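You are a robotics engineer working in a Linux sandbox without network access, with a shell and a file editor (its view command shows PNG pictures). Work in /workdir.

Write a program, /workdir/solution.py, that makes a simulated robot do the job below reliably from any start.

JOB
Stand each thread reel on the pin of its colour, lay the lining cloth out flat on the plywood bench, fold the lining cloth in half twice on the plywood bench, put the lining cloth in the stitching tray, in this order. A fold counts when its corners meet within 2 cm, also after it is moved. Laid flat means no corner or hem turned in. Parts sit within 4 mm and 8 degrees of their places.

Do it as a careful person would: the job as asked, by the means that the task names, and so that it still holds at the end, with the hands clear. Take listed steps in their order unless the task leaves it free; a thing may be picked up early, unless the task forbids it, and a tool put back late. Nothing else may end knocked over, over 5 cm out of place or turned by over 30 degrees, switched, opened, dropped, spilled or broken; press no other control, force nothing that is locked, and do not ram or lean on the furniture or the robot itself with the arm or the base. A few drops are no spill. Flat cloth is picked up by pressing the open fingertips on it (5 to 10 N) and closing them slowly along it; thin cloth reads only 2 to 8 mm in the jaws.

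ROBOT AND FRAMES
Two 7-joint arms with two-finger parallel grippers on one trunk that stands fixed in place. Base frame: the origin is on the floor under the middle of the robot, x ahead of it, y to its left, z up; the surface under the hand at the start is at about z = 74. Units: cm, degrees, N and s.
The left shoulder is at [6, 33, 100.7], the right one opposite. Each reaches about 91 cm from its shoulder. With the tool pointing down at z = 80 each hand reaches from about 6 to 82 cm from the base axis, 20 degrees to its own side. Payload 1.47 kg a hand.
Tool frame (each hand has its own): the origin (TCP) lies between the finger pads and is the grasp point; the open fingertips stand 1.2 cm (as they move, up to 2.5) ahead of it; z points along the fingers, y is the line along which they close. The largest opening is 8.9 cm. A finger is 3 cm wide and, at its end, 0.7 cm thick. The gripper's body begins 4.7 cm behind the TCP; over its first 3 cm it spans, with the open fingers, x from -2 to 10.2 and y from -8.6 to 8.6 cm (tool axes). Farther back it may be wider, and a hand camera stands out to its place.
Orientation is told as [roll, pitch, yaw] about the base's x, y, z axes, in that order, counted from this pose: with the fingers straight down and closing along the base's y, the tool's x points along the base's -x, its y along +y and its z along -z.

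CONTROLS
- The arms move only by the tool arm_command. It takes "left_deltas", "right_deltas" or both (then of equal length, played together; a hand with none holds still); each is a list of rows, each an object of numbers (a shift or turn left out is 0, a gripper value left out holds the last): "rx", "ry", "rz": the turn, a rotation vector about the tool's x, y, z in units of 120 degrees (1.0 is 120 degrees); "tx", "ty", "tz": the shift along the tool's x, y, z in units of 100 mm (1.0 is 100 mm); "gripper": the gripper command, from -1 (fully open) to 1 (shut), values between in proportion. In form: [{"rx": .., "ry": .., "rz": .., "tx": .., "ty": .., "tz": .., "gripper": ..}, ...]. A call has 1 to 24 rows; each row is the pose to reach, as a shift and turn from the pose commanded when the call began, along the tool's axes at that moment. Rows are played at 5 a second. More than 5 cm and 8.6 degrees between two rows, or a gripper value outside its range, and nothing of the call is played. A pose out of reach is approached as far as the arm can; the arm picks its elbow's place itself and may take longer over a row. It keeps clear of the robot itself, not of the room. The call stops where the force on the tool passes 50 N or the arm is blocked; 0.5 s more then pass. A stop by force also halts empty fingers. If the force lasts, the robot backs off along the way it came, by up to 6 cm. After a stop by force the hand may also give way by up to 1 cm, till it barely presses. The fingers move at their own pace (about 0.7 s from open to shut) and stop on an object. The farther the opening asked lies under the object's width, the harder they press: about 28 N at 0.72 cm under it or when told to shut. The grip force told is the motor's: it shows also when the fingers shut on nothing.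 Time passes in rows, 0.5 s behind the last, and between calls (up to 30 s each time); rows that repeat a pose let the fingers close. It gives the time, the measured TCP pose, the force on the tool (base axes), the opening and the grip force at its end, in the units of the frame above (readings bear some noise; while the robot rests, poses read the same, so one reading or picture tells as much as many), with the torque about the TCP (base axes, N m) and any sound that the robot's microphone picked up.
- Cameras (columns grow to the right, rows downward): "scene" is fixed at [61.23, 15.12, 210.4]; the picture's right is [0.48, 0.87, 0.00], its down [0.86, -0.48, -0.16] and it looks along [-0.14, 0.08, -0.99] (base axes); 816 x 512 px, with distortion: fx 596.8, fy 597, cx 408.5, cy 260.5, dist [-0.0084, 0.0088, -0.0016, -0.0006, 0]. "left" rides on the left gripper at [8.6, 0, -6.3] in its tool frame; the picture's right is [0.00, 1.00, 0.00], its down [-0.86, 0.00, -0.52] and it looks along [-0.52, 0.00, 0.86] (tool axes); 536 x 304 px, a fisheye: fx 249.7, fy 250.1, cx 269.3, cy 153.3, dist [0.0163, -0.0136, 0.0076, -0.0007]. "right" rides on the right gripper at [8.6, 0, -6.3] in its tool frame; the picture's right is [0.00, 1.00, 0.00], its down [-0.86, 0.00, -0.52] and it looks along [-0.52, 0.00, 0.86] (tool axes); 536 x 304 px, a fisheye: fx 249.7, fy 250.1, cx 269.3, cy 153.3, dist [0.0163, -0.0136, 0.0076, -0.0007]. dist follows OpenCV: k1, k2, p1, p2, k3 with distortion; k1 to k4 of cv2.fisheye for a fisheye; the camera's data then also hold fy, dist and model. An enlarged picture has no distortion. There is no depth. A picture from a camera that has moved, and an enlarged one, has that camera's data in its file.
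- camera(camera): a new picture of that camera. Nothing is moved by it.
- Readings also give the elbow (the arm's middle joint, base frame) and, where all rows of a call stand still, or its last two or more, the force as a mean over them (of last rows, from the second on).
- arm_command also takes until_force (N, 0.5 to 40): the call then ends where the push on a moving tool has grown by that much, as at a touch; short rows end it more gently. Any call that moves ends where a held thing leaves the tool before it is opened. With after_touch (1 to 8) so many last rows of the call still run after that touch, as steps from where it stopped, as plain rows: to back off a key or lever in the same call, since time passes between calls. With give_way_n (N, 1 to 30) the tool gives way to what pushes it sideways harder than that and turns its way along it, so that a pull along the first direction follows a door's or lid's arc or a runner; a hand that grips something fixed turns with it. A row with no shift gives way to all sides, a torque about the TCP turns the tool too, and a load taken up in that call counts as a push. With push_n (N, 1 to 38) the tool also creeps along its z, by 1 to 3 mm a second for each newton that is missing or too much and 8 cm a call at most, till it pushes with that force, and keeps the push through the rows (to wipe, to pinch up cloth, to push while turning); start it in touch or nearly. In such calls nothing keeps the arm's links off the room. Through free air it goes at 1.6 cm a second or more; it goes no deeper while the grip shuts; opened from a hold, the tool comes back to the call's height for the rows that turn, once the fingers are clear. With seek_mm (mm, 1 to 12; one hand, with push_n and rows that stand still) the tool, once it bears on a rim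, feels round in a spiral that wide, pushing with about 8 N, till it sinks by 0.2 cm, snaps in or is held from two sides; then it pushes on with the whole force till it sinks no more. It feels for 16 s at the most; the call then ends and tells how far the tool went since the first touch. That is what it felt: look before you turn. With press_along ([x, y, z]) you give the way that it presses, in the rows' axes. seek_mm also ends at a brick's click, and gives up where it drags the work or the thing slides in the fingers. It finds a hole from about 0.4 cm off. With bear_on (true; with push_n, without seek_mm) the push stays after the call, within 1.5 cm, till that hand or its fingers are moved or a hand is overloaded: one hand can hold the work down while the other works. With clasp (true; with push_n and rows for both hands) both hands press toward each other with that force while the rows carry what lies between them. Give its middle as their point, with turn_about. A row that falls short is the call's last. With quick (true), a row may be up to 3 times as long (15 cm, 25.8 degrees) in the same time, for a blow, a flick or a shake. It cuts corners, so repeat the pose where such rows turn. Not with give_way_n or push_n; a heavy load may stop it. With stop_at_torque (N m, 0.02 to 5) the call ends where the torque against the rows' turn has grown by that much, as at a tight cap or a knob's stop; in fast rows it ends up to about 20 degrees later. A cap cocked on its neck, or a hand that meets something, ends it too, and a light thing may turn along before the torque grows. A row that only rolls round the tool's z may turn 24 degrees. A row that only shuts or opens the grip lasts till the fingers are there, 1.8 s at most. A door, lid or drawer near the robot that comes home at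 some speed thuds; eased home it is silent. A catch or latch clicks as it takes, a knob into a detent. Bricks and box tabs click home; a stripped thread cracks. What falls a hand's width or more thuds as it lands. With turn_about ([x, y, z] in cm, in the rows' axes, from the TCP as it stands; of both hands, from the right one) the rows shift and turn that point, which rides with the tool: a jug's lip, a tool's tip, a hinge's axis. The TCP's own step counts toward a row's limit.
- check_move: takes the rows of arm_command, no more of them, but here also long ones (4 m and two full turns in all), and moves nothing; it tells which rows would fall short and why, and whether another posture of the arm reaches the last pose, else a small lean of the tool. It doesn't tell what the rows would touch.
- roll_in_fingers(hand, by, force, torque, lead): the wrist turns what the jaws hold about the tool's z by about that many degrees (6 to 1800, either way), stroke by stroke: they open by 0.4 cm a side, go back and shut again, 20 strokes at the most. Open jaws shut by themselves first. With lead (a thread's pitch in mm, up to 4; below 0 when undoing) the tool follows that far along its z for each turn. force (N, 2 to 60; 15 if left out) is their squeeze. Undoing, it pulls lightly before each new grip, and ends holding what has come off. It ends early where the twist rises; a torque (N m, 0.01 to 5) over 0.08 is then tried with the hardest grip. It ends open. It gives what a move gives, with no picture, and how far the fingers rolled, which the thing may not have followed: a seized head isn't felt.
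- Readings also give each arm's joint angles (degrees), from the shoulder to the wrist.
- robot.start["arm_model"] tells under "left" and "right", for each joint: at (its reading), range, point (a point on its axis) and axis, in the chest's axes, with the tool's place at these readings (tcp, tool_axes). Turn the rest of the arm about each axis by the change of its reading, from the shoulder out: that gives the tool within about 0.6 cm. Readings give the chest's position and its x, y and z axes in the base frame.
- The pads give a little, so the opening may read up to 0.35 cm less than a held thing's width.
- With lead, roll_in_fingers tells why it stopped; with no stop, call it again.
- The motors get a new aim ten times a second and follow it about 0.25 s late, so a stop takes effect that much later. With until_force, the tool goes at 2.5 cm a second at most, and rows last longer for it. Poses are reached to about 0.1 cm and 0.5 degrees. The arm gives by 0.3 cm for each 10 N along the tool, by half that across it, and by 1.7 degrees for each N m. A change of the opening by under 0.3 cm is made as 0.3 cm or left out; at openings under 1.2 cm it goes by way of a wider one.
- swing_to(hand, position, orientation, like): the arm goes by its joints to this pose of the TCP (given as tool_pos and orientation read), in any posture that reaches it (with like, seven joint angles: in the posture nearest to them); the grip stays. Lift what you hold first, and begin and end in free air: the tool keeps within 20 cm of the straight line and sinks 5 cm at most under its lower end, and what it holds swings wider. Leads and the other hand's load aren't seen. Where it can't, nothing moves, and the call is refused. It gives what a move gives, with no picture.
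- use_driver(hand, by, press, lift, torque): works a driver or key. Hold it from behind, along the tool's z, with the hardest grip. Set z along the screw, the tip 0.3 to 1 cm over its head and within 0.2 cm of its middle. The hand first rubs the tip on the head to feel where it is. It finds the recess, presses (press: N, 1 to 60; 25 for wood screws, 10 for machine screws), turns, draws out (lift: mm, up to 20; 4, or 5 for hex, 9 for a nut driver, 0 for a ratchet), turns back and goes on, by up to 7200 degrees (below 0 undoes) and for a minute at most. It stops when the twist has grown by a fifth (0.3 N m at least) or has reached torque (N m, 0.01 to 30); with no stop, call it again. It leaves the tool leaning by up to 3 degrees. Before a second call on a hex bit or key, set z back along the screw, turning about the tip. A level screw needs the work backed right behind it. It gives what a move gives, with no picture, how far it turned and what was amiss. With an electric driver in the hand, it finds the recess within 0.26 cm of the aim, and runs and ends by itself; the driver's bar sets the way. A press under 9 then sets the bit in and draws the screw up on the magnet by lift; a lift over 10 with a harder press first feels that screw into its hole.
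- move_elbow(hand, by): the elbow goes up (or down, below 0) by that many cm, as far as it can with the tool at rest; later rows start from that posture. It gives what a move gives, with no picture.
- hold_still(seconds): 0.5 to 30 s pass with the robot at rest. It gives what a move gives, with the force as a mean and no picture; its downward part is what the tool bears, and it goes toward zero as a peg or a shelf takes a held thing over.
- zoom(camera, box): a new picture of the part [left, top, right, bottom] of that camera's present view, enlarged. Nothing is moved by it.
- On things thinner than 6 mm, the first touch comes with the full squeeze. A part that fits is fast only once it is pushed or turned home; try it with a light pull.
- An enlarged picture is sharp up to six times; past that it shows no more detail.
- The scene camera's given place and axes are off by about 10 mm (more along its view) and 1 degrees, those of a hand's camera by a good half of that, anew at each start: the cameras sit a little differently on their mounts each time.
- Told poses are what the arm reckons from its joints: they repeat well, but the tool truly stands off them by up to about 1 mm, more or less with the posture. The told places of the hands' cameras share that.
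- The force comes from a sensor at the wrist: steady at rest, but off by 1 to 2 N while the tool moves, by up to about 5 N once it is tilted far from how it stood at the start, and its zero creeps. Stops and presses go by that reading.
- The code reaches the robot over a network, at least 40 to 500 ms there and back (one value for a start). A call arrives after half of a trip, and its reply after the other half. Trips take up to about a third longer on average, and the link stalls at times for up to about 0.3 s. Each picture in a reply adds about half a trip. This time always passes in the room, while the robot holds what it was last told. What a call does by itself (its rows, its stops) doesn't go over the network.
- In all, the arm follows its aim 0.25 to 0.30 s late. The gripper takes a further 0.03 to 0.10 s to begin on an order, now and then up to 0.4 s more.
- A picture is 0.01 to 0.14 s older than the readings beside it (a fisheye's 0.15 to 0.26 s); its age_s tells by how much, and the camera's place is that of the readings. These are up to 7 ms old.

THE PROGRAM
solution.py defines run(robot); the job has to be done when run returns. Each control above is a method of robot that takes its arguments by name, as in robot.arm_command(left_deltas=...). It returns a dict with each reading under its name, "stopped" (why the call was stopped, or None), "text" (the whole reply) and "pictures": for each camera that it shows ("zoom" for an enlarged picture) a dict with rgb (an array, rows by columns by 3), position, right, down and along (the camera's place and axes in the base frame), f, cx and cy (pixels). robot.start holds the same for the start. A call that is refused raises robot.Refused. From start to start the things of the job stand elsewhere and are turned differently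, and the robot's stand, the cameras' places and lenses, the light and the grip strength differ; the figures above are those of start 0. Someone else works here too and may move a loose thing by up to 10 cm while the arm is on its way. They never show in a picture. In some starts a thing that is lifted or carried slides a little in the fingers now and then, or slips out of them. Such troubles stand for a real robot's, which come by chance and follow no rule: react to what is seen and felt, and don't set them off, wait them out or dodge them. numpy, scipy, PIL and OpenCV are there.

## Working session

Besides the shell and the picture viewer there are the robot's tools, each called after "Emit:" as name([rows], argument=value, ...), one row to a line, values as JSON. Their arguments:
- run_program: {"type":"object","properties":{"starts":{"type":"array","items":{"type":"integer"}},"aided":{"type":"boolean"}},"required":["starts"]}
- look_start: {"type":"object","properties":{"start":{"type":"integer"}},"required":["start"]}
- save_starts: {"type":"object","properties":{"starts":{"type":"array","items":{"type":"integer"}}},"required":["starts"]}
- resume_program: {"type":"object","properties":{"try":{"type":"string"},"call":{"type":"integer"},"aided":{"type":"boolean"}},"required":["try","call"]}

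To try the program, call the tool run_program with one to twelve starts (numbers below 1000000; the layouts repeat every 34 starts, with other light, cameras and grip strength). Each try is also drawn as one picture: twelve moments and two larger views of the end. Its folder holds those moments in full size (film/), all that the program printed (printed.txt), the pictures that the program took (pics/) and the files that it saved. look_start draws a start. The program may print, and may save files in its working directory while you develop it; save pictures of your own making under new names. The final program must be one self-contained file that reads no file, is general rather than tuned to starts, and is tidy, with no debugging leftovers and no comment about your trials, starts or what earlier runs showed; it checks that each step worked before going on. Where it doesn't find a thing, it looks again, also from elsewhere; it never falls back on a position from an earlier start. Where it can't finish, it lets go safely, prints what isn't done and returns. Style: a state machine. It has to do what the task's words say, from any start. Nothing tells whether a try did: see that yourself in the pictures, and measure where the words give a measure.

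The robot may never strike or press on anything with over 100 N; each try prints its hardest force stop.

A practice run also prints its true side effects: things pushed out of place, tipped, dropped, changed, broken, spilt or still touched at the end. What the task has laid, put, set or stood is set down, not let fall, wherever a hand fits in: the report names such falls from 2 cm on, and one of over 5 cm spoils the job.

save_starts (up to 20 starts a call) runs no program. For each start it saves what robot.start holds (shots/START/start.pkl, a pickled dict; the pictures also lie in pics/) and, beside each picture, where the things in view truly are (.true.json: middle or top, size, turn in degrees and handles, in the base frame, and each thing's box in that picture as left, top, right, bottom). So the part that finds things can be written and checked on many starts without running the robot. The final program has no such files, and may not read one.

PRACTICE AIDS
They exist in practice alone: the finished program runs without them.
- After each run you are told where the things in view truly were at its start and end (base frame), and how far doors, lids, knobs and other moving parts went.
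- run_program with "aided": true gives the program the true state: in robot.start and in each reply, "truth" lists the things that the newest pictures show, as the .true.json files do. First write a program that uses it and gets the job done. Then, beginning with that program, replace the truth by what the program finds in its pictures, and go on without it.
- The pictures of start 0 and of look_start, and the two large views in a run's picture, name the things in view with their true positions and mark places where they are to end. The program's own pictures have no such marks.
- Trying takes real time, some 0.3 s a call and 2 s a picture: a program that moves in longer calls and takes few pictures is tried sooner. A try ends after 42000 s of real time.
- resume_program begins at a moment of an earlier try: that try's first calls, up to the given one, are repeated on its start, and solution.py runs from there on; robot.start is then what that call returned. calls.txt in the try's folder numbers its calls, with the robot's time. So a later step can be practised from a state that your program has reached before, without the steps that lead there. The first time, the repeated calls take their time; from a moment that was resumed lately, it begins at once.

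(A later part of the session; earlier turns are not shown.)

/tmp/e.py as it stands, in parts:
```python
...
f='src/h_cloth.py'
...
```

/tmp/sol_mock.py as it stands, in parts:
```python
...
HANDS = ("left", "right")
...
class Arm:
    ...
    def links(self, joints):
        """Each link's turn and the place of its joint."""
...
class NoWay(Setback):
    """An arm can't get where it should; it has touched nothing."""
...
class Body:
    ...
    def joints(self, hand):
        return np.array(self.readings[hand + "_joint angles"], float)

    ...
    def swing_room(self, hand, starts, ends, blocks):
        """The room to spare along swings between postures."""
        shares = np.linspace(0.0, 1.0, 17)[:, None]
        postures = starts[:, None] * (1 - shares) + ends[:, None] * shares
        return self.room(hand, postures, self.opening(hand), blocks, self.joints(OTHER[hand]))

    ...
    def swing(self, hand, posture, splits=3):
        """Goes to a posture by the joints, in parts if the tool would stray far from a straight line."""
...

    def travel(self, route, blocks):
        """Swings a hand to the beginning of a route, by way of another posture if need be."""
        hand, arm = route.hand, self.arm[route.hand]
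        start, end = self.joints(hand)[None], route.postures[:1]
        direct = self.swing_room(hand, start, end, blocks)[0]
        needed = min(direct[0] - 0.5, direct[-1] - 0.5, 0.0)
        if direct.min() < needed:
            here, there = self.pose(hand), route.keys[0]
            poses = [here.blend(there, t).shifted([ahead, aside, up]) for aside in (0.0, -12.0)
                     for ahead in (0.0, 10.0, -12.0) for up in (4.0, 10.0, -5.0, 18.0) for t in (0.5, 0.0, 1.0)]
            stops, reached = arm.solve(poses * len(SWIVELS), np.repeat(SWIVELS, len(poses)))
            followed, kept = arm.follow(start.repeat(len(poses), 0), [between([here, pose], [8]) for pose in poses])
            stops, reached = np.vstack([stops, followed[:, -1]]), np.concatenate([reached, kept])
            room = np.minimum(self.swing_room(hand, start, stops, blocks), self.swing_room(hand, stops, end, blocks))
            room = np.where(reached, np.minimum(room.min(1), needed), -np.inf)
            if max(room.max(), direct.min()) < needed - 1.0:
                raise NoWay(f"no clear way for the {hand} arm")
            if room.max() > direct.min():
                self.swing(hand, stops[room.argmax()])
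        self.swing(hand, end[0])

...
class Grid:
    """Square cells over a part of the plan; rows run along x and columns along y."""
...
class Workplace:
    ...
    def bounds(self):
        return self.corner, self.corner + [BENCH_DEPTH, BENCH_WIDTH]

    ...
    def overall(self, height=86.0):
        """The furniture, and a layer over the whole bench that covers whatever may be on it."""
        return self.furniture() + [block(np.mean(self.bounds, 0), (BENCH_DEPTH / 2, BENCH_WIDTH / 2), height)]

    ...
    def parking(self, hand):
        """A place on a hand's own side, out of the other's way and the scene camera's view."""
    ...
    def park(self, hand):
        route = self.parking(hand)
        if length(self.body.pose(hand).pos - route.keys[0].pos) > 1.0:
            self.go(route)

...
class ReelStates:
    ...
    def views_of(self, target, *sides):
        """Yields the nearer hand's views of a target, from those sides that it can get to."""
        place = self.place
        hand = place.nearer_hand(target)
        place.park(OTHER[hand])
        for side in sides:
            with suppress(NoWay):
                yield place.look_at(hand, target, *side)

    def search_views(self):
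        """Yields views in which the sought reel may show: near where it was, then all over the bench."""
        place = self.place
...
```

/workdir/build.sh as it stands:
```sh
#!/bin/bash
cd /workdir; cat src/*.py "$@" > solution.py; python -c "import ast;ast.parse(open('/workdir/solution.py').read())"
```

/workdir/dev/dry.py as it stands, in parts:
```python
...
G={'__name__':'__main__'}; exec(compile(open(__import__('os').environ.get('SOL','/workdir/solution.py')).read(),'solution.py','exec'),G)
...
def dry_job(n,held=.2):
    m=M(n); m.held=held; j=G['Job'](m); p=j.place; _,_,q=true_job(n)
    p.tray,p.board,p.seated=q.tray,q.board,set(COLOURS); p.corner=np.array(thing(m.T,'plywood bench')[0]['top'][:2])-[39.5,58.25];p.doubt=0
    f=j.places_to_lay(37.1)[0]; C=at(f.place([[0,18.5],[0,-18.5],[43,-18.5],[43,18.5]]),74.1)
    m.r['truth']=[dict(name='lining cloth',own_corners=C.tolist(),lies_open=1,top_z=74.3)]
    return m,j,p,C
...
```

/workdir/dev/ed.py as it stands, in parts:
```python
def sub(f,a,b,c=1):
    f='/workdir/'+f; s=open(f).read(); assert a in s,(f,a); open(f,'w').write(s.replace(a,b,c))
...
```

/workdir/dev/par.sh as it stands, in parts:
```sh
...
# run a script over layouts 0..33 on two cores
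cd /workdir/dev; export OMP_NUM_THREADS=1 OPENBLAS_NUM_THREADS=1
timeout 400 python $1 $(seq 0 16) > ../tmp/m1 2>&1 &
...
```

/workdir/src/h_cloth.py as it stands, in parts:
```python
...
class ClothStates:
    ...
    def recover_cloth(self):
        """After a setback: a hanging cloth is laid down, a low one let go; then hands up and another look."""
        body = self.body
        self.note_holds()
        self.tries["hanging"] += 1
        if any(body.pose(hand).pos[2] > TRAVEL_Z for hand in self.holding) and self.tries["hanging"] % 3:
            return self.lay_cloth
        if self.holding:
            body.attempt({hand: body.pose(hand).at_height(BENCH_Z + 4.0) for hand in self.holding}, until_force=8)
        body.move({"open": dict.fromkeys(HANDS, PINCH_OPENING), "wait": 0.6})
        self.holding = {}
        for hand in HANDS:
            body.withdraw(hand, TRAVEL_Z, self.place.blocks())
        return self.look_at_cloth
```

```bash
cd /workdir; grep -h "MISFIT" -A1 runs/074_start12/log.txt | cut -c1-130 | grep -v "^--" | paste - - | cut -c1-220 | head -14; echo; python dev/seq.py 074 | cut -c1-900; python - <<'E'
import json
L=[json.loads(l) for l in open('/workdir/runs/074_start34/joints.jsonl')]
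print(L[-1]['left_joint angles'],L[-1]['right_joint angles'],L[-1]['left_width'])
print([t for t in L[-1].get('truth',[]) if 'cloth' in t['name']])
E
cat runs/074_start34/calib.json | cut -c1-900; cat dev/dry12.py | head -60
```

```text
  MISFIT 18.99 13.09 7.21 bare 3.6	  LOOK #52 area 429 sides [24.01 19.73 26.26 19.8 ] uneven 7.2 folds None stuck 0 (0.28, [[54.4, 3.2, 74.1], [59.9, -4.1, 77.0], [
  MISFIT 11.77 11.77 21.86 bare 2.1	  LOOK #71 area 1125 sides [32.58 43.36 31.46 38.  ] uneven 11.8 folds None stuck 0 (0.7, [[46.3, 20.8, 74.1], [67.5, 21.1, 74.5],
  MISFIT 0.97 15.34 21.54 bare -0.6	  LOOK #89 area 1570 sides [43.04 36.84 42.03 36.65] uneven 0.8 folds None stuck 0 (0.97, [[29.4, 30.8, 74.1], [65.8, 31.2, 74.4],
  MISFIT 0.88 15.32 21.55 bare -0.6	  LOOK #113 area 1574 sides [43.05 36.71 42.12 36.82] uneven 0.8 folds None stuck 0 (0.97, [[29.4, 30.8, 74.1], [66.4, 31.4, 74.6]
  MISFIT 2.86 14.68 21.66 bare -1.2	  LOOK #131 area 1524 sides [34.24 43.16 36.18 42.91] uneven 0.4 folds None stuck 0 (0.96, [[23.5, 30.8, 73.5], [60.5, 28.1, 74.6]
  MISFIT 3.88 15.81 20.71 bare -0.4	  LOOK #144 area 1550 sides [36.87 41.98 37.31 42.21] uneven 3.9 folds None stuck 0 (0.96, [[30.9, 30.2, 74.1], [67.8, 27.3, 74.5]
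  MISFIT 1.95 15.71 21.05 bare 0.7	  LOOK #163 area 1555 sides [36.7  42.55 37.21 41.05] uneven 1.0 folds None stuck 1 (0.97, [[70.4, 29.3, 74.1], [75.1, -7.7, 74.6]
  MISFIT 1.06 15.69 21.11 bare 0.6	  LOOK #200 area 1575 sides [36.75 42.12 37.19 42.61] uneven 1.1 folds None stuck 1 (0.98, [[70.3, 29.4, 74.1], [75.1, -7.8, 74.5]
  MISFIT 0.82 15.97 21.54 bare 0.5	  LOOK #226 area 1588 sides [37.47 42.34 36.58 43.04] uneven 0.8 folds None stuck 2 (0.99, [[70.2, 28.8, 75.2], [75.0, -7.2, 74.2]
  MISFIT 0.44 15.80 21.65 bare 0.5	  LOOK #263 area 1604 sides [37.3  42.89 36.86 43.15] uneven 0.4 folds 0 stuck 2 (1.0, [[70.6, 29.4, 74.5], [76.2, -7.0, 74.1], [3
  MISFIT 15.55 0.47 16.07 bare 4.0	  LOOK #280 area 816 sides [37.57 21.55 37.42 21.61] uneven 0.4 folds 1 stuck 2 (0.51, [[29.3, 19.3, 74.1], [29.3, -18.2, 74.5], [
  MISFIT 21.55 15.65 0.55 bare 3.9	  LOOK #293 area 414 sides [19.1  21.45 18.71 21.87] uneven 0.3 folds 1 stuck 2 (0.26, [[29.6, -18.1, 75.3], [29.3, -17.6, 74.6], 
  MISFIT 21.33 15.43 0.44 bare 3.8	  LOOK #302 area 408 sides [18.75 21.67 18.26 21.94] uneven 0.3 folds 2 stuck 2 (0.26, [[29.4, -15.2, 75.3], [29.3, -15.1, 74.6], 
  MISFIT 21.34 15.44 0.44 bare 3.1	  LOOK #312 area 407 sides [18.65 21.66 18.25 21.94] uneven 0.4 folds 2 stuck 2 (0.26, [[29.0, 10.2, 75.3], [28.9, 10.2, 74.6], [2

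5 [#41 408] L [#59 1148] L [#78 1377 m4.9] B [#89 1569] L [#109 1345] B !stopped in row 3 (left hand): th rec [#121 1324] L [#141 1551 m2.9] B [#154 1610 m0.8] pat [#186 1612 m0.8] F1 w0.19 w0.19 [#203 812 m0.4 S0.7] F2 w0.56 [#216 389 m1.1 S7.0] sq [#225 390 m1.3 S7.2] P [#235 335 m4.2 S1.4] L [#258 511] L [#278 535] L [#297 729] L [#319 1590 m1.8] pat [#354 1594 m1.2] L [#372 1568 m1.6] B [#385 1621 m0.7] pat [#417 1621 m0.6] F1 w0.19 w0.19 [#434 818 m1.1 S0.8] F2 w0.59
9 [#36 414] L [#55 917] L [#73 1565 m1.0] pat [#106 1572 m0.8] F1 w0.2 w0.24 [#122 795 m0.6 S0.8] F2 w0.4 [#135 394 m0.8 S7.2] sq [#144 392 m0.8 S7.2] P [#153 390 m0.5 S7.2] P T w0.73 [#167 309] L [#186 459] L [#206 436] L [#224 586] L [#242 656] L [#260 704] L [#278 770 m3.4 S3.5] L [#296 802 m3.0 S3.4] L [#314 826 m2.8 S3.3] L
12 [#52 429] L [#71 1125] L [#89 1570 m1.0] pat [#113 1574 m0.9] L [#131 1524 m2.9] B !stopped in row 3 (left hand): th rec [#144 1550 m3.9] L [#163 1555 m1.9] pat [#200 1575 m1.1] L [#226 1588 m0.8] pat [#263 1604 m0.4] F1 w0.21 w0.21 [#280 816 m0.5 S0.5] F2 w0.69 [#293 414 m0.6 S1.0] sq [#302 408 m0.4 S0.7] P [#312 407 m0.4 S0.7] P [#321 344 m3.3 S0.7] L [#342 378] L [#361 762] L [#383 1041] L [#403 1522 m3.2] L
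18 [#32 425] L [#51 1558 m3.3] L [#71 1527 m2.9] B [#83 1582 m1.3] pat [#110 1583 m1.3] L [#129 1569 m2.2] B !stopped in row 3 (left hand): th rec [#142 1595 m0.7] pat [#177 1604 m0.7] F1 w0.2 w0.2 [#193 813 m0.8 S0.7] F2 w0.24 [#205 775 m1.3 S1.2] F2 w0.6 [#218 385 m1.3 S13.0] sq [#220 385 m1.3 S13.0] P [#229 387 m1.5 S14.0] P T w0.4 [#244 408 m2.3 S11.8] L [#259 315] L [#277 358] L [#295 829] L [#313 919] L [#337 1475 m3.3] L [#356 1295] B !stopped in row 3 (left hand): th rec [#369 1290] L
23 [#54 353] L [#72 1528 m2.3] L [#91 1503 m2.8] B [#102 1584 m1.5] pat [#129 1586 m1.6] L [#149 1566 m1.1] B [#160 1619 m0.8] pat [#188 1620 m0.7] L [#207 1610 m1.4] pat [#242 1613 m1.6] L [#263 1492 m3.7] B [#275 1603 m1.6] pat [#301 1604 m1.6] L [#321 1562 m3.0] B [#334 1629 m0.6] pat [#368 1629 m0.6] F1 w0.2 w0.2 [#385 821 m0.9 S0.7] F2 w0.26 [#397 779 m1.8 S0.7] L [#415 826 m2.2 S2.8] L [#435 817 m2.4 S2.9] L [#454 816 m3.1 S4.1] L [#472 809 m2.2 S3.8] L [#489 617] L
27 [#44 390] L [#62 1024] L [#82 998] L [#97 646] L [#112 416] L [#127 687] L [#147 949] L [#168 1187] L [#187 1535 m2.0] B [#201 1611 m0.5] pat [#239 1612 m0.4] F1 w0.19 w0.19 [#256 819 m1.1 S0.6] F2 w0.35 [#269 421 m1.0 S2.1] sq [#271 421 m1.0 S2.1] P [#280 386 m2.5 S2.0] L [#299 534] L [#318 942] L [#333 525] L [#353 1421 m4.5] B [#365 1467 m3.0] Li
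30 [#43 435] L [#62 1491 m3.1] L [#84 1545 m2.0] pat [#116 1598 m1.3] L [#136 1514 m3.7] B [#150 1612 m1.9] pat [#183 1617 m1.3] L [#203 1513 m2.9] B [#217 1601 m0.9] pat [#243 1602 m0.9] F1 w0.2 w0.2 [#259 819 m1.8 S2.2] L [#278 746 m2.3 S4.8] L [#298 757 m2.4 S7.9] Li !stopped in row 3 (right hand): t rec [#314 713 m3.6 S6.8] Li !stopped in row 4 (left hand): th rec [#327 717 m3.2 S6.9] L [#347 762 m1.4 S6.9] L [#367 770 m2.3 S2.8] L [#387 760 m1.5 S2.2] L [#407 777 m1.2 S2.3] Li !stopped in row 4 (left hand): th rec [#420 773 m1.8 S2.4] L [#438 860] Li
32 [#23 442] L [#43 1300] L [#64 1378] B !stopped in row 3 (left hand): th rec [#77 1436] L [#97 1503 m4.4] B [#111 1607 m0.4] pat [#145 1608 m0.4] F1 w0.18 w0.18 [#164 811 m0.5 S0.4] F2 w0.41 [#177 410 m0.5 S1.4] sq [#179 410 m0.5 S1.4] P [#188 409 m0.7 S1.4] P T w0.44 DONE
34 [#42 399] L [#63 962] L [#83 1007] L [#103 1030] L [#125 915] L [#145 1240] L [#166 1278] L [#187 1272] L [#207 1401] L [#227 1330] L [#247 1519 m2.7] L !no clear way for the left arm rec !no clear way for the left arm rec !no clear way for the left arm rec !no clear way for the left arm rec !no clear way for the left arm rec !no clear way for the left arm rec !no clear way for the left arm rec !no clear way for the left arm rec !no clear way for the left arm rec !no clear way for the left arm rec !no clear way for the left arm rec !no clear way for the left arm rec !no clear way for the left arm rec !no clear way for the left arm rec !no clear way for the left arm rec !no clear way for the left arm rec !no clear way for the left arm rec !no clear way for the left arm rec !no clear way for the left arm rec !no clear way for the left arm rec !no clear way for the left arm rec !no clear
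37 [#101 463] L [#125 1240] L [#144 1609 m0.5] pat [#175 1616 m0.4] F1 w0.21 w0.21 [#192 820 m0.9 S0.5] F2 w0.48 [#205 419 m0.9 S1.3] sq [#214 410 m0.5 S1.0] P [#223 413 m0.8 S0.9] P T w0.71 DONE
49 [#65 423] L [#82 1187] L [#100 1587 m1.1] pat [#137 1598 m0.8] F1 w0.22 w0.22 [#153 822 m1.3 S1.8] F2 !aceback (most recent call last):
65 [#95 428] L [#114 1431] L [#133 1589 m1.0] pat [#170 1604 m0.4] F1 w0.2 w0.23 [#187 803 m1.2 S2.1] F2 w0.2 [#201 778 m1.0 S2.6] F2 w1.44 [#214 545] L [#232 1054] L [#251 1123] B [#261 1386 m5.0] L [#280 1576 m0.7] pat [#316 1579 m0.9] F1 w0.2 w0.59 [#333 799 m0.7 S1.1] F2 w0.4 [#347 403 m0.4 S7.1] sq [#356 398 m0.6 S6.8] P [#365 397 m0.6 S6.6] P [#374 398 m0.4 S5.9] P [#383 398 m0.6 S5.6] P [#392 398 m0.8 S5.8] P T w0.4 [#406 425 m2.9 S16.9] L [#425 604] L [#443 762] L [#462 1521 m2.3] L [#481 1560 m1.4] B
[100.0, 26.6, -146.9, 148.2, 16.8, 55.6, -141.0] [75.4, 35.1, -16.8, 78.8, 10.4, 67.5, 99.7] 5.52
[{'name': 'lining cloth', 'centre': [48.6, 41.2, 74.3], 'corners': [[68.1, 25.1, 75.5], [64.1, 63.8, 75.2], [27.9, 60.0, 74.1], [32.6, 23.4, 75.0]], 'top_z': 76.7, 'own_corners': [[27.9, 60.0, 74.1], [64.1, 63.8, 75.2], [66.8, 26.8, 75.2], [37.0, 24.3, 74.1]], 'lies_open': 0.91}]
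{"cams": {"scene": [[0.48629583276347543, -0.008465759042026512, -0.8868697110175062, 0.22498297150282873, 0.6842378403103977, 0.9180785124255458, -0.26520802001632665], [5.095847129821777, 0.051293373107910156, -0.15846467018127441]], "left": [[-0.3929339207580057, -0.29703175116826114, -0.0979127762836592, -0.28473575300326354, -0.12916392232382964, -0.7982331281534728, 0.01947254080799585], [5.205727577209473, 0.06744146347045898, -0.18531084060668945]], "right": [[-0.3246132070142745, -0.22541198286677097, 0.5076512729823619, -0.8813038905636578, -0.3227083140763749, -0.32989129205877316, 0.0006746517541455402], [5.013925075531006, 0.06730365753173828, -0.1862506866455078]]}, "corner": [20.0, -27.0], "tray": [53.508126917259716, 1.0335011306613624, 206.94243279056545], "board": [40.0, 68.0, 174.0]}
"""folds, push and tray on the kinematic mock"""
from why import *
def rect(c,yaw,w,d): return G['Frame'](np.array(c),yaw).place([(0,-w/2),(d,-w/2),(d,w/2),(0,w/2)])
if __name__=='__main__':
  for n in map(int,sys.argv[1:]):
    m,j,p,C0=dry_job(n,.3); C=C0[:,:2]; out=[n,f'{p.corner[0]:.0f}']; t0=time.process_time(); stretchy(j); T=[0]
    if os.environ.get('WIDE'): C=rect(j.places_to_lay(43)[0].centre,j.places_to_lay(43)[0].yaw,43,37.1)
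    def lap(): t=time.process_time(); d=t-max(T[0],t0); T[0]=t; return f'({d:.0f}s)'
    tk=j.take; taken=[]; j.take=lambda r:(taken.append(r),tk(r))[1]
    sl=j.slide; j.slide=lambda r:(taken.append(r),sl(r))[1]
    hr=j.hang_routes; H=[]; j.hang_routes=lambda *a:(H.append(a),hr(*a))[1]
    def info(): r=taken[-1][0]; return f'{r.hand[0]} l{length(r.note[1].lean):.0f} room{r.room:.1f}'
    try:
        j.cloth=outline(C); park(p); ap=j.approach; A=[]; j.approach=lambda r:(A.append(r),ap(r))[1]; j.pat_corners(); out.append('pat'+''.join(r[0].hand[0] for r in A)+lap()); park(p)
        if j.fold_once()!=j.look_at_cloth: raise G['Setback']('NOFOLD')
        _,fr,half,draped=H[-1]; S=fr.place(G['rectangle'](-half,half))
        out.append(f'f1{"D" if draped else ""} n{len(H)} {fr.centre.round()}/{fr.yaw:.0f} free{p.bare(fr.place(G["filling"](-half,half))).min():.0f}'+lap())
        for first in (0,1):
          try:
            j.cloth=outline(S); park(p); j.tries['pinches']=first; j.tries['pushes']=0
            if j.fold_again()!=j.look_at_cloth: raise G['Setback']('NOF2')
            s=fr.local(taken[-1][0].note[0].spot)[0]; out.append(f'f2 {s:.0f} '+info())
            C=fr.place(G['rectangle']((-half[0],-half[1]),(0,half[1])) if s>0 else G['rectangle']((0,-half[1]),half))
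            j.toward_fold=-taken[-1][0].note[0].sweep; j.holding={}; j.cloth=outline(C); park(p); n0=len(taken); j.square_up(); out.append('sq'+(f'{taken[-1][0].note[0].opening:.0f}' if len(taken)>n0 else 'NONE')); C=C+2*j.toward_fold; j.cloth=outline(C); park(p)
            while (nx:=j.push_to_edge())==j.look_at_cloth:
                r=taken[-1][0]; d=(r.keys[2].pos-r.keys[1].pos)[:2]; d=d-(2.0 if abs(d[1])>abs(d[0]) else 0)*G['unit'](d); C=C+d; out.append(f'p{d.round()}o{r.note[0].opening:.0f}')
                j.cloth=outline(C); park(p)
            if nx!=j.put_in_tray: raise G['Setback'](f'NOPUSH {C.mean(0).round()}')
            j.put_in_tray()
            r=taken[-1][0]; out.append('D '+info()+f' top{max(k.tips[2] for k in r.keys[2:-1]):.0f} sw{r.keys[-1].heading-r.keys[1].heading:.0f}'+lap())
          except G['Setback'] as e: out.append(repr(e)); j.holding={}
    except G['Setback'] as e: out.append(repr(e))
    print(*out,sep=' | ',flush=True)
```

```bash
cd /workdir; cat dev/why.py | head -60; ls dev; grep -n "class Mock" -A50 dev/mock.py | head -90; grep -n "STATE\|#24[0-9]\|#25[0-9]\|#26[0-9]\|TRAIL" runs/074_start34/log.txt | sed -n '/#247/,$p' | head -40 | cut -c1-250
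```

```text
from dry3 import *
def explain(j):
    """makes cloth_routes tell why it fails"""
    body=j.body; cr=j.cloth_routes
    def routes(options,**how):
        R=cr(options,**how); s=[]
        if not all(options.values()): print('    no grip',[h for h,o in options.items() if not o]); return R
        counts=G['leg_counts'](itertools.chain(*options.values())); ends=np.cumsum([0,*counts]); ok={}
        for h,o in options.items():
            arm=body.arm[h]; first,reached=arm.solve([x[1][0] for x in o]*3,np.repeat(G['SWIVELS'],len(o))); oo=list(itertools.compress(o*3,reached))
            if how.get('onward'): oo=o; first=np.tile(body.joints(h),(len(o),1)); reached=np.ones(len(o),bool)
            post,_=arm.follow(first[reached],[G['between'](x[1],counts) for x in oo])
            pos=np.array([[p.pos for p in [x[1][0]]+G['between'](x[1],counts)] for x in oo])
            tcp=arm.tool(*arm.links(post.reshape(-1,7)))[0].reshape(pos.shape)
            good=(length(tcp-pos)<.3); rng=arm.in_range(post); room=body.room(h,post,5.5,j.place.blocks())
            def far(m): return np.where(m.all(1),ends[-1]+1,np.argmin(m,1))
            f=np.minimum(np.minimum(far(good),far(rng)),far(room>0)); b=f.argmax(); ok[h]=post[f>ends[-1]]
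            if f[b]>ends[-1]: s.append(f'{h} ok {len(ok[h])}')
            else: i=f[b]; s.append(f'{h} fails leg {np.searchsorted(ends,i)} at {pos[b,i].round()} reach {good[b,i]:d} range {rng[b,i]:d} {post[b,i].round()} room {room[b,i]:.1f}')
        if not R and all(len(v) for v in ok.values()) and len(ok)==2:
            A=[G['apart'](body.arm['left'].balls(a,5.5),body.arm['right'].balls(b,5.5)) for a in ok['left'][:25] for b in ok['right'][:25]]
            a=max(A,key=min); s.append(f'apart {a.min():.1f} leg {np.searchsorted(ends,a.argmin())}')
        print('   ',*s,'FOUND' if R else '',sep=' | '); return R
    j.cloth_routes=routes
acc.py
backs.py
c1.py
c2.py
c3.py
cant.py
common.py
corn.py
crimp.py
cs.py
d2.py
diag.py
dry.py
dry10.py
dry11.py
dry12.py
dry13.py
dry3.py
dry4.py
dry5.py
dry6.py
dry7.py
dry8.py
dry9.py
e15.py
e2.py
ed.py
edge.py
ends.py
ev.py
f1.py
f2log.py
folds.py
fr.py
hc.py
hem.py
hg.py
hp.py
ikfit.py
ins.py
last.sh
lay.py
lay34.py
lays.py
lays2.py
lib.py
lifts.py
lk.py
looks.py
ly.py
mkres.py
mock.py
mockc.py
mockd.py
mockl.py
moment.py
mont.py
moved.py
mp.py
mz.py
ns.py
offs.py
outl.py
ov.py
par.sh
pics.py
pk.py
plan34.py
rack.py
recal.py
rl.py
room.py
rows.py
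s1.py
s2.py
s3.py
seat.py
seq.py
sl.py
slide.py
sp.py
sq.py
st.py
t1.py
t9.py
tab.py
tips.py
tops_data.py
tops_stat.py
tops_test.py
tr.py
tri.py
trp.py
two.py
why.py
wr.py
z.sh
zs.py
3:class Mock:
4-    """kinematics only"""
5-    class Refused(Exception): pass
6-    def __init__(s,n):
7-        s.start,s.T=load(n); s.r={k:v for k,v in s.start.items() if k!='pictures'}; s.r['stopped']=None
8-        s.arm={h:Arm(h,s.start['chest position']) for h in HANDS}; s.swings=0
9-    def set(s,h,q):
10-        p,a=s.arm[h].tool(*s.arm[h].links(np.array([q]))); s.r[h+'_joint angles']=list(q); s.r[h+'_tool_pos']=p[0]
11-        s.r[h+'_orientation']=Rotation.from_matrix(a[0]*[-1,1,-1]).as_euler('xyz',degrees=True)
12-    def swing_to(s,hand,position,orientation,like): s.set(hand,like); s.swings+=1; return dict(s.r)
13-    def move_elbow(s,hand,by):
14-        a=s.arm[hand]; q=np.array([s.r[hand+'_joint angles']],float); p,x=a.tool(*a.links(q))
15-        for _ in range(30): q,_=a.step_toward(q,p,x,0.)
16-        s.set(hand,q[0]); return dict(s.r)
17-    def camera(s,camera): return {'pictures':s.start['pictures']}
18-def true_job(n):
19-    m=Mock(n); j=Job(m); p=j.place; T=m.T
20-    t=thing(T,'stitching tray','centre')[0]; p.tray=Frame(np.array(t['centre'][:2]),t['yaw'])
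21-    t=thing(T,'reel board')[0]; p.board=Frame(np.array(t['centre'][:2]),t['yaw']+90)
22-    p.standing={c:np.array(t['centre'])+[0,0,2.8] for c,t in zip(ORD,thing(T,'thread reel'))}
23-    return m,j,p
24-if __name__=='__main__':
25-  for n in map(int,sys.argv[1:]):
26-    m,j,p=true_job(n); o=f'{n}:'; t0=time.process_time()
27-    try:
28-        for a in ((60, 12, 24), (0, 40, 32), (0, 12, 21), (-60, 12, 24)): p.look_at('right',at(p.pin('white'),DISC_Z),*a)
29-        p.park('right')
30-        for a in ((-80, 12, 26), (0, 25, 36), (0, 0, 20), (60, 12, 24)): p.look_at('left',np.median(list(p.standing.values()),0),*a)
31-        o+=f' sw{m.swings}'
32-        p.corner=np.array(thing(m.T,'plywood bench')[0]['top'][:2])-[39.5,58.25];p.doubt=0;p.note_heap(p.first_views[0])
33-        while j.choose_reel()==j.plan_reel and m.swings<70:
34-            j.plan_reel();h=j.hand;o+=f" {j.colour[:3]}:{h[0]}{j.tilt}"+('' if j.spot is None else str(j.spot[:2].round().astype(int)))
35-            p.park(OTHER[h]);r=j.reel_route(h,p.standing[j.colour],j.tilt,REEL_OPENING);p.go(r)
36-            r=j.pin_route(h,j.tilt) if j.spot is None else j.reel_route(h,j.spot,j.tilt,REEL_OPENING);p.go(r);p.standing[j.colour]=j.spot
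37-            if j.spot is None:p.seated.add(j.colour);del p.standing[j.colour]
38-    except Exception as e:o+=' FAIL '+repr(e)
39-    print(o,f'sw{m.swings} cpu {time.process_time()-t0:.0f}',flush=True)
500:  #247 zoom scene
502:  LOOK #247 area 1519 sides [36.77 40.26 37.45 41.19] uneven 0.7 folds None stuck 1 (0.94, [[24.2, 22.9, 74.1], [21.9, 59.1, 75.2], [61.1, 61.5, 74.1], [62.8, 25.6, 74.1]])
503:STATE lift_cloth
504:  #248 [725.4s real 2322 cpu 49] swing  R [ 41.66 -16.1  100.02] h1 l[10. 10.] w6.0 F[ 0.2 -0.2  0.1] T[ 0.04 -0.07  0.02] dq 80 off 0.9
505:  #249 [728.3s real 2324 cpu 49] swing  R [62.29 26.7  91.03] h47 l[19. 20.] w6.0 F[ 0.4 -0.2  0.1] T[ 0.11 -0.05  0.01] dq 102 off 1.8
506:  #250 [730.8s real 2326 cpu 50] swing  L [33.98 41.83 99.97] h22 l[-4.  0.] w6.0 F[0.4 0.2 0.2] T[ 0.   -0.05  0.  ] dq 42 off 0.4
507:  #251 [733.2s real 2328 cpu 50] swing  L [26.8  24.66 91.  ] h-0 l[-7. -0.] w6.0 F[0.6 0.1 0. ] T[ 0.01 -0.08 -0.  ] dq 69 off 3.2
508:  #252 [734.4s real 2328 cpu 50] arm_c  L [26.72 24.76 83.38] h-1 l[-7.  0.] w5.52 F[ 0.5 -0.1  0. ] T[ 0.03 -0.07 -0.01] R [62.27 26.81 83.7 ] h47 l[19. 20.] w5.52 F[ 0.5 -0.1  0.7] T[ 0.09 -0.09  0.01]
510:  #253 [737.4s real 2330 cpu 50] arm_c {'until_force': 15.0} L [26.85 24.6  78.14] h-0 l[-7.  0.] w5.52 F[0.5 0.1 0.3] T[ 0.01 -0.06 -0.02] R [62.28 26.73 78.43] h47 l[19. 21.] w5.52 F[ 0.4 -0.1  0. ] T[ 0.08 -0.06  0.01]
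512:  #254 [738.8s real 2335 cpu 50] arm_c  L [26.81 24.7  76.45] h-0 l[-7. -0.] w5.56 F[-1.2  0.7  7.4] T[ 0.24 -0.07 -0.11] R [62.37 26.82 76.82] h47 l[19. 21.] w5.52 F[ 0.5 -0.8  3.6] T[ 0.21 -0.04  0.05]
514:  #255 [739.7s real 2338 cpu 50] arm_c  L [26.87 24.69 76.38] h-0 l[-7.  0.] w5.64 F[-1.7  2.  10.3] T[ 0.37 -0.   -0.14] R [62.37 26.85 76.8 ] h47 l[19. 21.] w5.56 F[-0.5 -1.   5.5] T[ 0.28 -0.1   0.06]
516:  #256 [743.7s real 2358 cpu 50] arm_c  L [26.88 27.41 76.68] h-1 l[-7. -0.] w0.2 F[ 0.5 -0.4  0.7] T[ 0.04 -0.08 -0.02] R [60.21 28.56 77.  ] h47 l[19. 21.] w0.24 F[ 0.4 -0.3  0.5] T[ 0.11 -0.05  0.01]
520:  #257 [748.6s real 2384 cpu 50] arm_c  L [ 54.02  58.01 124.8 ] h-90 l[16.  9.] w0.2 F[-0.6 -0.2  0.1] T[ 0.07 -0.03 -0.01] R [ 53.47  26.8  124.25] h-50 l[34. 42.] w0.2 F[ 0.6  0.  -0.2] T[-0.06 -0.09  0.03]
522:  #258 [750.5s real 2393 cpu 50] move_ {'by': 12.0} L [ 54.01  57.94 124.79] h-90 l[16.  9.] w0.2 F[-0.5 -0.3  0.1] T[ 0.07 -0.05 -0.02]
524:  #259 [753.0s real 2404 cpu 50] arm_c {'until_force': 2.5} L [ 54.09  61.09 124.74] h-90 l[16.  9.] w0.2 F[-0.4 -0.9  0.1] T[ 0.03  0.01 -0.01] R [ 53.53  23.67 124.21] h-50 l[34. 42.] w0.2 F[ 0.9  0.9 -0.9] T[-0.01 -0.12  0.03]
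527:STATE lay_cloth
528:  TRAIL hands 2 dir -172 run 46 right [36.34 23.53 76.5 ] h-42 l[0. 0.] left [31.6 57.3 76.5] h-82 l[0. 0.]
529:  #260 [764.8s real 2451 cpu 59] arm_c  L [ 69.52  62.41 120.37] h-84 l[36. 16.] w0.2 F[-1.1 -0.5 -0.1] T[ 0.11 -0.03  0.01] R [ 71.08  26.78 119.5 ] h-45 l[57. 52.] w0.2 F[ 1.  -0.3 -0.1] T[-0.04 -0.15  0.05]
532:  #261 [766.0s real 2455 cpu 59] arm_c  L [ 70.74  62.59 118.88] h-83 l[35. 16.] w0.2 F[-0.9 -0.4 -0.1] T[ 0.09 -0.03  0.  ] R [ 71.23  26.85 119.31] h-45 l[58. 53.] w0.2 F[ 1.2 -0.2 -0.3] T[-0.03 -0.13  0.05]
535:  #262 [789.2s real 2532 cpu 59] arm_c {'until_force': 15.0} L [31.33 57.06 79.07] h-82 l[-0. -0.] w0.2 F[ 0.4 -0.2  0.4] T[-0.01 -0.06 -0.  ] R [36.27 23.44 78.96] h-42 l[-0. -0.] w0.2 F[ 0.3 -0.4  0. ] T[ 0.01 -0.08 -0.01]
537:  #263 [791.4s real 2536 cpu 59] arm_c  L [31.39 57.03 79.08] h-82 l[-0. -0.] w6.0 F[0.5 0.  0.3] T[-0.06 -0.03 -0.  ] R [36.23 23.46 78.96] h-42 l[-0. -0.] w6.04 F[0.3 0.  0.5] T[-0.03 -0.05  0.  ]
539:  #264 [793.7s real 2537 cpu 59] arm_c  L [29.36 56.98 91.04] h-82 l[-0.  0.] w6.0 F[ 0.4 -0.3  0.3] T[-0.04 -0.09  0.01] R [34.26 23.22 90.85] h-42 l[-0.  0.] w6.04 F[0.  0.  0.6] T[-0.02 -0.04  0.  ]
541:STATE look_at_cloth
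543:STATE recover_cloth
544:  #265 [796.7s real 2539 cpu 59] arm_c  L [29.36 56.98 91.03] h-82 l[-0.  0.] w5.52 F[ 0.2 -0.2  0.2] T[-0.02 -0.06 -0.  ] R [34.25 23.24 90.98] h-42 l[-0.  0.] w5.52 F[ 0.  -0.1  0.5] T[ 0.02 -0.03 -0.  ]
546:  #266 [797.7s real 2539 cpu 59] arm_c  L [29.36 56.98 91.03] h-82 l[-0.  0.] w5.52 F[ 0.3 -0.2  0.3] T[-0.03 -0.07 -0.  ]
548:  #267 [798.7s real 2540 cpu 59] arm_c  R [34.25 23.24 90.97] h-42 l[-0.  0.] w5.52 F[ 0.2 -0.2  0.5] T[-0.02 -0.05 -0.01]
550:STATE look_at_cloth
552:STATE recover_cloth
553:  #268 [800.8s real 2541 cpu 60] arm_c  L [29.36 56.98 91.03] h-82 l[-0.  0.] w5.52 F[ 0.3 -0.3  0.2] T[-0.02 -0.07  0.01] R [34.25 23.24 90.97] h-42 l[-0.  0.] w5.52 F[ 0.1 -0.2  0.6] T[-0.   -0.05  0.  ]
555:  #269 [801.8s real 2542 cpu 60] arm_c  L [29.36 56.98 91.03] h-82 l[-0.  0.] w5.52 F[ 0.3 -0.2  0.2] T[-0.03 -0.06 -0.  ]
559:STATE look_at_cloth
561:STATE recover_cloth
568:STATE look_at_cloth
570:STATE recover_cloth
577:STATE look_at_cloth
579:STATE recover_cloth
586:STATE look_at_cloth
588:STATE recover_cloth
595:STATE look_at_cloth
```

```bash
cd /workdir; ./build.sh exp/dbg.py; cp solution.py /tmp/sol_mock.py; cd dev; sed -n 1,40p dry3.py | cut -c1-200; cat > nw.py <<'E'
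from why import *
m,j,p,C0=dry_job(34,.3)
L=[100.0, 26.6, -146.9, 148.2, 16.8, 55.6, -141.0]; R=[75.4, 35.1, -16.8, 78.8, 10.4, 67.5, 99.7]
def reset():
    m.set('left',np.array(L)); m.set('right',np.array(R)); j.body.readings.update(m.r)
b=j.body
def t(name,f):
    reset()
    try: f(); print(name,'ok',b.joints('left').round())
    except G['Setback'] as e: print(name,e)
t('left',lambda:p.park('left'))
t('right,left',lambda:(p.park('right'),p.park('left')))
reset(); print(p.parking('left').postures.round(), p.parking('left').keys[0].pos)
print(b.swing_room('left',b.joints('left')[None],p.parking('left').postures[:1],p.overall()).round(1))
a=b.arm['left']; print(a.links(np.array([L]))[0].round(1) if 1 else 0)
E
SOL=/tmp/sol_mock.py python nw.py; sed -n 95,224p ../src/b_arm.py
```

```text
from dry import *
import types
G['LIMIT'][:]=[1e9,1e9]
class Fake:
    def __init__(s,C): s.C=np.array(C,np.float32)
    def tones_at(s,P):
        m=np.ones(P.shape[:-1],bool); C=s.C
        sg=np.sign(across(C[1]-C[0])@(C[2]-C[1]))
        for a,b in zip(C,np.roll(C,-1,0)): m&=sg*((b-a)[0]*(P[...,1]-a[1])-(b-a)[1]*(P[...,0]-a[0]))>0
        return np.stack([m*0+.5,m*.84,m*0.],-1).astype(np.float32)
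def outline(C): return G['Outline'](Fake(C),C.min(0)-4,C.max(0)+4)
def stretchy(j):
    at_=j.body.attempt
    def att(*legs,**o):
        if o.get('until_force')==2.5: legs=[{h:j.body.pose(h).shifted([0,SIDE[h]*.5]) for h in HANDS}]
        return at_(*legs,**o)
    j.body.attempt=att
def park(p):
    for h in HANDS: p.park(h)
def blunt(C,ks):
    D=[]
    for k in range(4): D+=[C[k]+5*unit(C[k-1]-C[k]),C[k]+5*unit(C[k-3]-C[k])] if k in ks else [C[k]]
    return np.array(D)
if __name__=='__main__':
  for n in map(int,sys.argv[1:]):
    m,j,p,C=dry_job(n,.4); C=C[:,:2]; out=[n]; t0=time.process_time(); stretchy(j)
    try:
        for ks,ridge in (((0,1),True),((2,3),True),((2,3),False)) if os.environ.get('LIFT','1')=='1' else ():
            G['P']['ridge']=ridge; j.cloth=outline(blunt(C,ks))
            park(p); j.lift_cloth(); out.append('lift '+' '.join(f'{g[0].spot.round()}' for g in j.holding.values())+f' {"R" if j.pleated else "E"} away{j.away:d}'); j.lay_cloth(); out[-1]+=f' w{j.way
        j.cloth=outline(C); j.folds=0; j.closed=[]
        for f in (0,1):
            park(p); m.held=(.2,.4)[f]; t1=time.process_time()
            pr,R,cl=j.plan_fold(j.cloth.corners,f); t1=time.process_time()-t1
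            if not R: out.append('NOFOLD'); break
            j.plan_fold=lambda *a:(pr,R,cl); j.fold_cloth(); del j.plan_fold
            o=G['P']['opening'][f]/2
            a,b=[r.keys[-3].tips[:2] for r in R]; half=length(a-b)/2+G['P']['inset'][f]; hang=R[0].keys[2].tips[2]-76.5
            C=Frame((a+b)/2,bearing(-cl[-1])).place([(-o,-half),(hang,-half),(hang,half),(-o,half)])
            out.append(f'f{f} {pr:.0f} in{bearing(R[0].note[0].sweep):.0f} way{bearing(-cl[-1]):.0f} {2*half:.0f}x{hang+o:.0f} {t1:.0f}s')
left ok [-60. -35.   0. 141.   0.  74. -15.]
right,left ok [-60. -35.   0. 141.   0.  74. -15.]
[[-60. -35.   0. 141.   0.  74. -15.]] [ 21.    58.99 101.  ]
[[ 3.7  0.2 -2.8 -5.3 -7.2 -8.1 -7.8 -7.9 -7.4 -5.9 -3.8 -1.3  1.6  1.6  1.2  1.5  2.6]]
[[[[-0.2  1.   0. ]
   [-1.  -0.2  0. ]
   [ 0.   0.   1. ]]

  [[-0.2  1.  -0.1]
   [-0.9 -0.2 -0.4]
   [-0.4  0.   0.9]]

  [[ 0.7 -0.7 -0.1]
   [ 0.6  0.6 -0.4]
   [ 0.4  0.2  0.9]]

  [[-0.5 -0.7  0.4]
   [-0.3  0.6  0.7]
   [-0.8  0.2 -0.6]]

  [[-0.3 -0.9  0.4]
   [-0.5  0.5  0.7]
   [-0.8  0.  -0.6]]

  [[-0.5 -0.9 -0. ]
   [-0.9  0.5  0. ]
   [-0.   0.  -1. ]]

  [[-0.1  1.  -0. ]
   [ 1.   0.1  0. ]
   [ 0.  -0.  -1. ]]]]


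class Arm:
    """Kinematics of one arm, for many postures (rows of joint angles) at once."""

    def __init__(self, hand, chest):
        self.side = SIDE[hand]
        self.shoulder = np.asarray(chest) + [6.0, 33.0 * self.side, 0.0]

    def outward(self, pos):
        return bearing(np.asarray(pos)[:2] - self.shoulder[:2])

    def unwound(self, pose, roll=0.0):
        """The same pose, with its heading within half a turn of where a roll of the wrist points."""
        near = self.outward(pose.pos) + self.side * roll
        return replace(pose, heading=near + wrap(pose.heading - near))

    def links(self, joints):
        """Each link's turn and the place of its joint."""
        count = len(joints)
        turn = np.broadcast_to(np.eye(3), (count, 3, 3))
        place = np.broadcast_to(self.shoulder, (count, 3))
        turns, places = [], []
        for k in range(7):
            place = place + turn @ (JOINT_POINTS[k] - JOINT_POINTS[max(k - 1, 0)])
            angle = np.radians(joints[:, k]) * (1.0 if k % 2 else -self.side)
            a, b, fixed = (2, 0, 1) if k % 2 else (0, 1, 2)
            step = np.zeros((count, 3, 3))
            step[:, fixed, fixed] = 1.0
            step[:, a, a] = step[:, b, b] = np.cos(angle)
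            step[:, b, a] = np.sin(angle)
            step[:, a, b] = -step[:, b, a]
            turn = turn @ step
            turns.append(turn)
            places.append(place)
        return np.stack(turns, 1), np.stack(places, 1)

    @staticmethod
    def tool(turns, places):
        return places[:, 6] + turns[:, 6] @ (TCP_POINT - JOINT_POINTS[6]), turns[:, 6] * [-1.0, -1.0, 1.0]

    def step_toward(self, joints, pos, axes, swivel=None):
        """One least-motion step toward tool poses. With swivel (degrees, outward positive)
        the elbow is steered too. Returns the new joints and the miss before the step, in cm."""
        turns, places = self.links(joints)
        tcp, tool_axes = self.tool(turns, places)
        spin = np.where((np.arange(7) % 2 == 1)[:, None], turns[..., 1], -self.side * turns[..., 2])
        jacobian = np.concatenate([np.cross(spin, tcp[:, None] - places) / 50.0, spin], 2)
        twist = 0.5 * np.cross(tool_axes, axes, axis=1).sum(2)
        error = np.concatenate([(pos - tcp) / 50.0, twist], 1)
        miss = 50.0 * length(error)
        if swivel is not None:
            tips = np.cross(spin, spin[:, 3:4])[..., 2:] * (np.arange(7) < 3)[:, None]
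            wanted = -self.side * np.sin(np.radians(swivel))
            jacobian = np.concatenate([jacobian, 0.3 * tips], 2)
            error = np.column_stack([error, 0.3 * (wanted - spin[:, 3, 2])])
        damping = 1e-4 + 0.05 * np.square(error).sum(1)
        normal = jacobian.transpose(0, 2, 1) @ jacobian + damping[:, None, None] * np.eye(error.shape[1])
        return joints + np.degrees(jacobian @ np.linalg.solve(normal, error[..., None]))[..., 0], miss

    def wrist(self, pos, axes):
        """For tool poses: the way out from the shoulder, the tool's tilt that way, and how far out
        and up the wrist is."""
        back = pos - 24.7 * axes[..., 2] - self.shoulder
        out = unit(back[:, :2])
        tilt = np.arctan2((axes[:, :2, 2] * out).sum(1), -axes[:, 2, 2])
        return out, tilt, length(back[:, :2]) - 7.6 * np.cos(tilt), back[:, 2] - 7.6 * np.sin(tilt)

    def reaching(self, point, heading, lean=(0.0, 0.0)):
        """The pose with the shut fingertips at a point; it leans outward or inward as far as the reach demands."""
        for more in sorted(range(-60, 91, 6), key=abs):
            pose = Pose(point, heading, lean).leaning(more * way(self.outward(point))).touching(point)
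            radius, height = self.wrist(pose.pos[None], pose.axes[None])[2:]
            if radius[0] > 23.0 and np.hypot(radius, height)[0] < 62.0:
                break
        return pose

    def solve(self, poses, swivel=0.0):
        """Elbow-up postures for poses, and which of them are reached within the joints' ranges."""
        pos = np.array([p.pos for p in poses])
        axes = np.array([p.axes for p in poses])
        out, tilt, radius, height = self.wrist(pos, axes)
        span = np.clip(np.hypot(radius, height), 12.0, 63.5)
        upper, fore = 29.77, 35.12
        shoulder = np.degrees(np.arctan2(radius, height)
                              - np.arccos((upper ** 2 + span ** 2 - fore ** 2) / (2 * upper * span))) - 10.2
        elbow = 202.9 - np.degrees(np.arccos((upper ** 2 + fore ** 2 - span ** 2) / (2 * upper * fore)))
        facing = np.degrees(np.arctan2(out[:, 1], out[:, 0]))
        roll = wrap(np.array([p.heading for p in poses]) - facing)
        zero = np.zeros(len(poses))
        joints = np.column_stack([-self.side * facing, shoulder, zero, elbow, zero,
                                  180 - np.degrees(tilt) - shoulder - elbow, self.side * roll])
        for _ in range(14):
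            joints, miss = self.step_toward(joints, pos, axes, swivel)
        return joints, (miss < 0.1) & self.in_range(joints)

    def follow(self, joints, paths):
        """The postures by which the arm follows paths (equally long lists of poses) from first
        postures, and which of the paths it can keep to."""
        postures, kept = [joints], np.ones(len(joints), bool)
        for poses in zip(*paths):
            pos, axes = np.array([p.pos for p in poses]), np.array([p.axes for p in poses])
            for _ in range(5):
                joints, miss = self.step_toward(joints, pos, axes)
            postures.append(joints)
            kept &= (miss < 0.2) & self.in_range(joints)
        return np.stack(postures, 1), kept

    @staticmethod
    def in_range(joints):
        """Within the joints' ranges, and away from where shoulder or wrist lose a freedom."""
        sines, cosines = np.sin(np.radians(joints)) ** 2, np.cos(np.radians(joints)) ** 2
        return (((joints > JOINT_LOW) & (joints < JOINT_HIGH)).all(-1)
                & (sines[..., 1] + cosines[..., 2] > 0.25) & (sines[..., 5] + cosines[..., 4] > 0.15))

    def balls(self, joints, opening):
        """Middles and radii of the balls that cover arm, hand and fingers, in that order."""
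        turns, places = self.links(joints)
        link = ARM_BALLS[:, 0].astype(int)
        offsets = ARM_BALLS[:, 1:4] * [1.0, -self.side, 1.0] - JOINT_POINTS[link]
        middles = places[:, link] + (turns[:, link] @ offsets[..., None])[..., 0]
        hand, radii = hand_balls(*self.tool(turns, places), opening)
        return np.concatenate([middles, hand], 1), np.concatenate([ARM_BALLS[:, 4], radii])


def hand_balls(pos, axes, opening):
    x, out, back, radius = FINGER_BALLS.T
    fingers = [np.column_stack([x, s * (opening / 2 + out), tip_ahead(opening) - back, radius]) for s in (1, -1)]
    balls = np.vstack([HAND_BALLS, *fingers])
    return pos[:, None] + balls[:, :3] @ axes.transpose(0, 2, 1), balls[:, 3]
```

```bash
cd /workdir; cat dev/ed.py; cat > tmp/e1.py <<'E'
import sys; sys.path.insert(0,'/workdir/dev')
from ed import *
B,W,H,Z='/workdir/src/c_body.py','/workdir/src/f_world.py','/workdir/src/h_cloth.py','/workdir/src/z_main.py'
sub(B,'''    def travel(self, route, blocks):
        """Swings a hand to the beginning of a route, by way of another posture if need be."""''','''    def travel(self, route, blocks, detours=2):
        """Swings a hand to the beginning of a route, by way of other postures if need be."""''')
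sub(B,'''            room = np.minimum(self.swing_room(hand, start, stops, blocks), self.swing_room(hand, stops, end, blocks))
            room = np.where(reached, np.minimum(room.min(1), needed), -np.inf)
            if max(room.max(), direct.min()) < needed - 1.0:
                raise NoWay(f"no clear way for the {hand} arm")
''','''            before, after = (np.where(reached, np.minimum(self.swing_room(hand, *ends, blocks).min(1), needed), -np.inf)
                             for ends in ((start, stops), (stops, end)))
            room = np.minimum(before, after)
            if max(room.max(), direct.min()) < needed - 1.0:
                if not detours or before.max() < needed:
                    raise NoWay(f"no clear way for the {hand} arm")
                self.swing(hand, stops[np.where(before < needed, -np.inf, after).argmax()])
                return self.travel(route, blocks, detours - 1)
''')
sub(B,'''                self.swing(hand, stops[room.argmax()])
        self.swing(hand, end[0])''','''                self.swing(hand, stops[room.argmax()])
        return self.swing(hand, end[0])''')
sub(W,'''        for hand in HANDS:
            self.park(hand)
        grid = Grid(self.bounds[0] - 4.0''','''        with suppress(NoWay):
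            self.park("left")
        for hand in reversed(HANDS):
            self.park(hand)
        grid = Grid(self.bounds[0] - 4.0''')
E
python tmp/e1.py; ./build.sh exp/dbg.py; cp solution.py /tmp/sol_mock.py; cd dev; sed -i "s/^b=j.body/b=j.body; p.corner=np.array([20.,-27.-float(os.environ.get('D',0))]); p.parkings={}/" nw.py; for d in 0 1 2 4; do D=$d SOL=/tmp/sol_mock.py python nw.py | head -4; done
```

```text
def sub(f,a,b,c=1):
    f='/workdir/'+f; s=open(f).read(); assert a in s,(f,a); open(f,'w').write(s.replace(a,b,c))
def cut(f,a,b,new):
    f='/workdir/'+f; s=open(f).read(); i=s.index(a); j=s.index(b,i) if b else len(s); open(f,'w').write(s[:i]+new+s[j:])
left ok [-60. -35.   0. 141.   0.  74. -15.]
right,left ok [-60. -35.   0. 141.   0.  74. -15.]
[[-60. -35.   0. 141.   0.  74. -15.]] [ 21.    58.99 101.  ]
[[ 3.7  0.2 -2.8 -5.3 -7.2 -8.1 -7.8 -7.9 -7.4 -5.9 -3.8 -1.3  1.6  1.6  1.2  1.5  2.6]]
left ok [-60. -35.   0. 141.   0.  74. -15.]
right,left ok [-60. -35.   0. 141.   0.  74. -15.]
[[-60. -35.   0. 141.   0.  74. -15.]] [ 21.    58.99 101.  ]
[[ 3.7  0.2 -2.8 -5.3 -7.2 -8.1 -7.8 -7.9 -7.4 -5.9 -3.8 -1.3  1.6  1.6  1.2  1.5  2.6]]
left ok [-60. -35.   0. 141.   0.  74. -15.]
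right,left ok [-60. -35.   0. 141.   0.  74. -15.]
[[-60. -35.   0. 141.   0.  74. -15.]] [ 21.    58.99 101.  ]
[[ 3.7  0.2 -2.8 -5.3 -7.2 -8.1 -7.8 -7.9 -7.4 -5.9 -3.8 -1.3  1.6  1.6  1.2  1.5  2.6]]
left ok [-60. -35.   0. 141.   0.  74. -15.]
right,left ok [-60. -35.   0. 141.   0.  74. -15.]
[[-60. -35.   0. 141.   0.  74. -15.]] [ 21.    58.99 101.  ]
[[ 3.7  0.2 -2.8 -5.3 -7.2 -8.1 -7.8 -7.9 -7.4 -5.9 -3.8 -1.3  1.6  1.6  1.2  1.5  2.6]]Traceback (most recent call last):
  File "/workdir/tmp/e1.py", line 4, in <module>
    sub(B,'''    def travel(self, route, blocks):
    ~~~^^^^^^^^^^^^^^^^^^^^^^^^^^^^^^^^^^^^^^^^^^
            """Swings a hand to the beginning of a route, by way of another posture if need be."""''','''    def travel(self, route, blocks, detours=2):
            ^^^^^^^^^^^^^^^^^^^^^^^^^^^^^^^^^^^^^^^^^^^^^^^^^^^^^^^^^^^^^^^^^^^^^^^^^^^^^^^^^^^^^^^^^^^^^^^^^^^^^^^^^^^^^^^^^^^^^^^^^^^^^^^^^^^^^^^^^^^^
            """Swings a hand to the beginning of a route, by way of other postures if need be."""''')
            ^^^^^^^^^^^^^^^^^^^^^^^^^^^^^^^^^^^^^^^^^^^^^^^^^^^^^^^^^^^^^^^^^^^^^^^^^^^^^^^^^^^^^^^^^
  File "/workdir/dev/ed.py", line 2, in sub
    f='/workdir/'+f; s=open(f).read(); assert a in s,(f,a); open(f,'w').write(s.replace(a,b,c))
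                       ~~~~^^^
FileNotFoundError: [Errno 2] No such file or directory: '/workdir//workdir/src/c_body.py'
```

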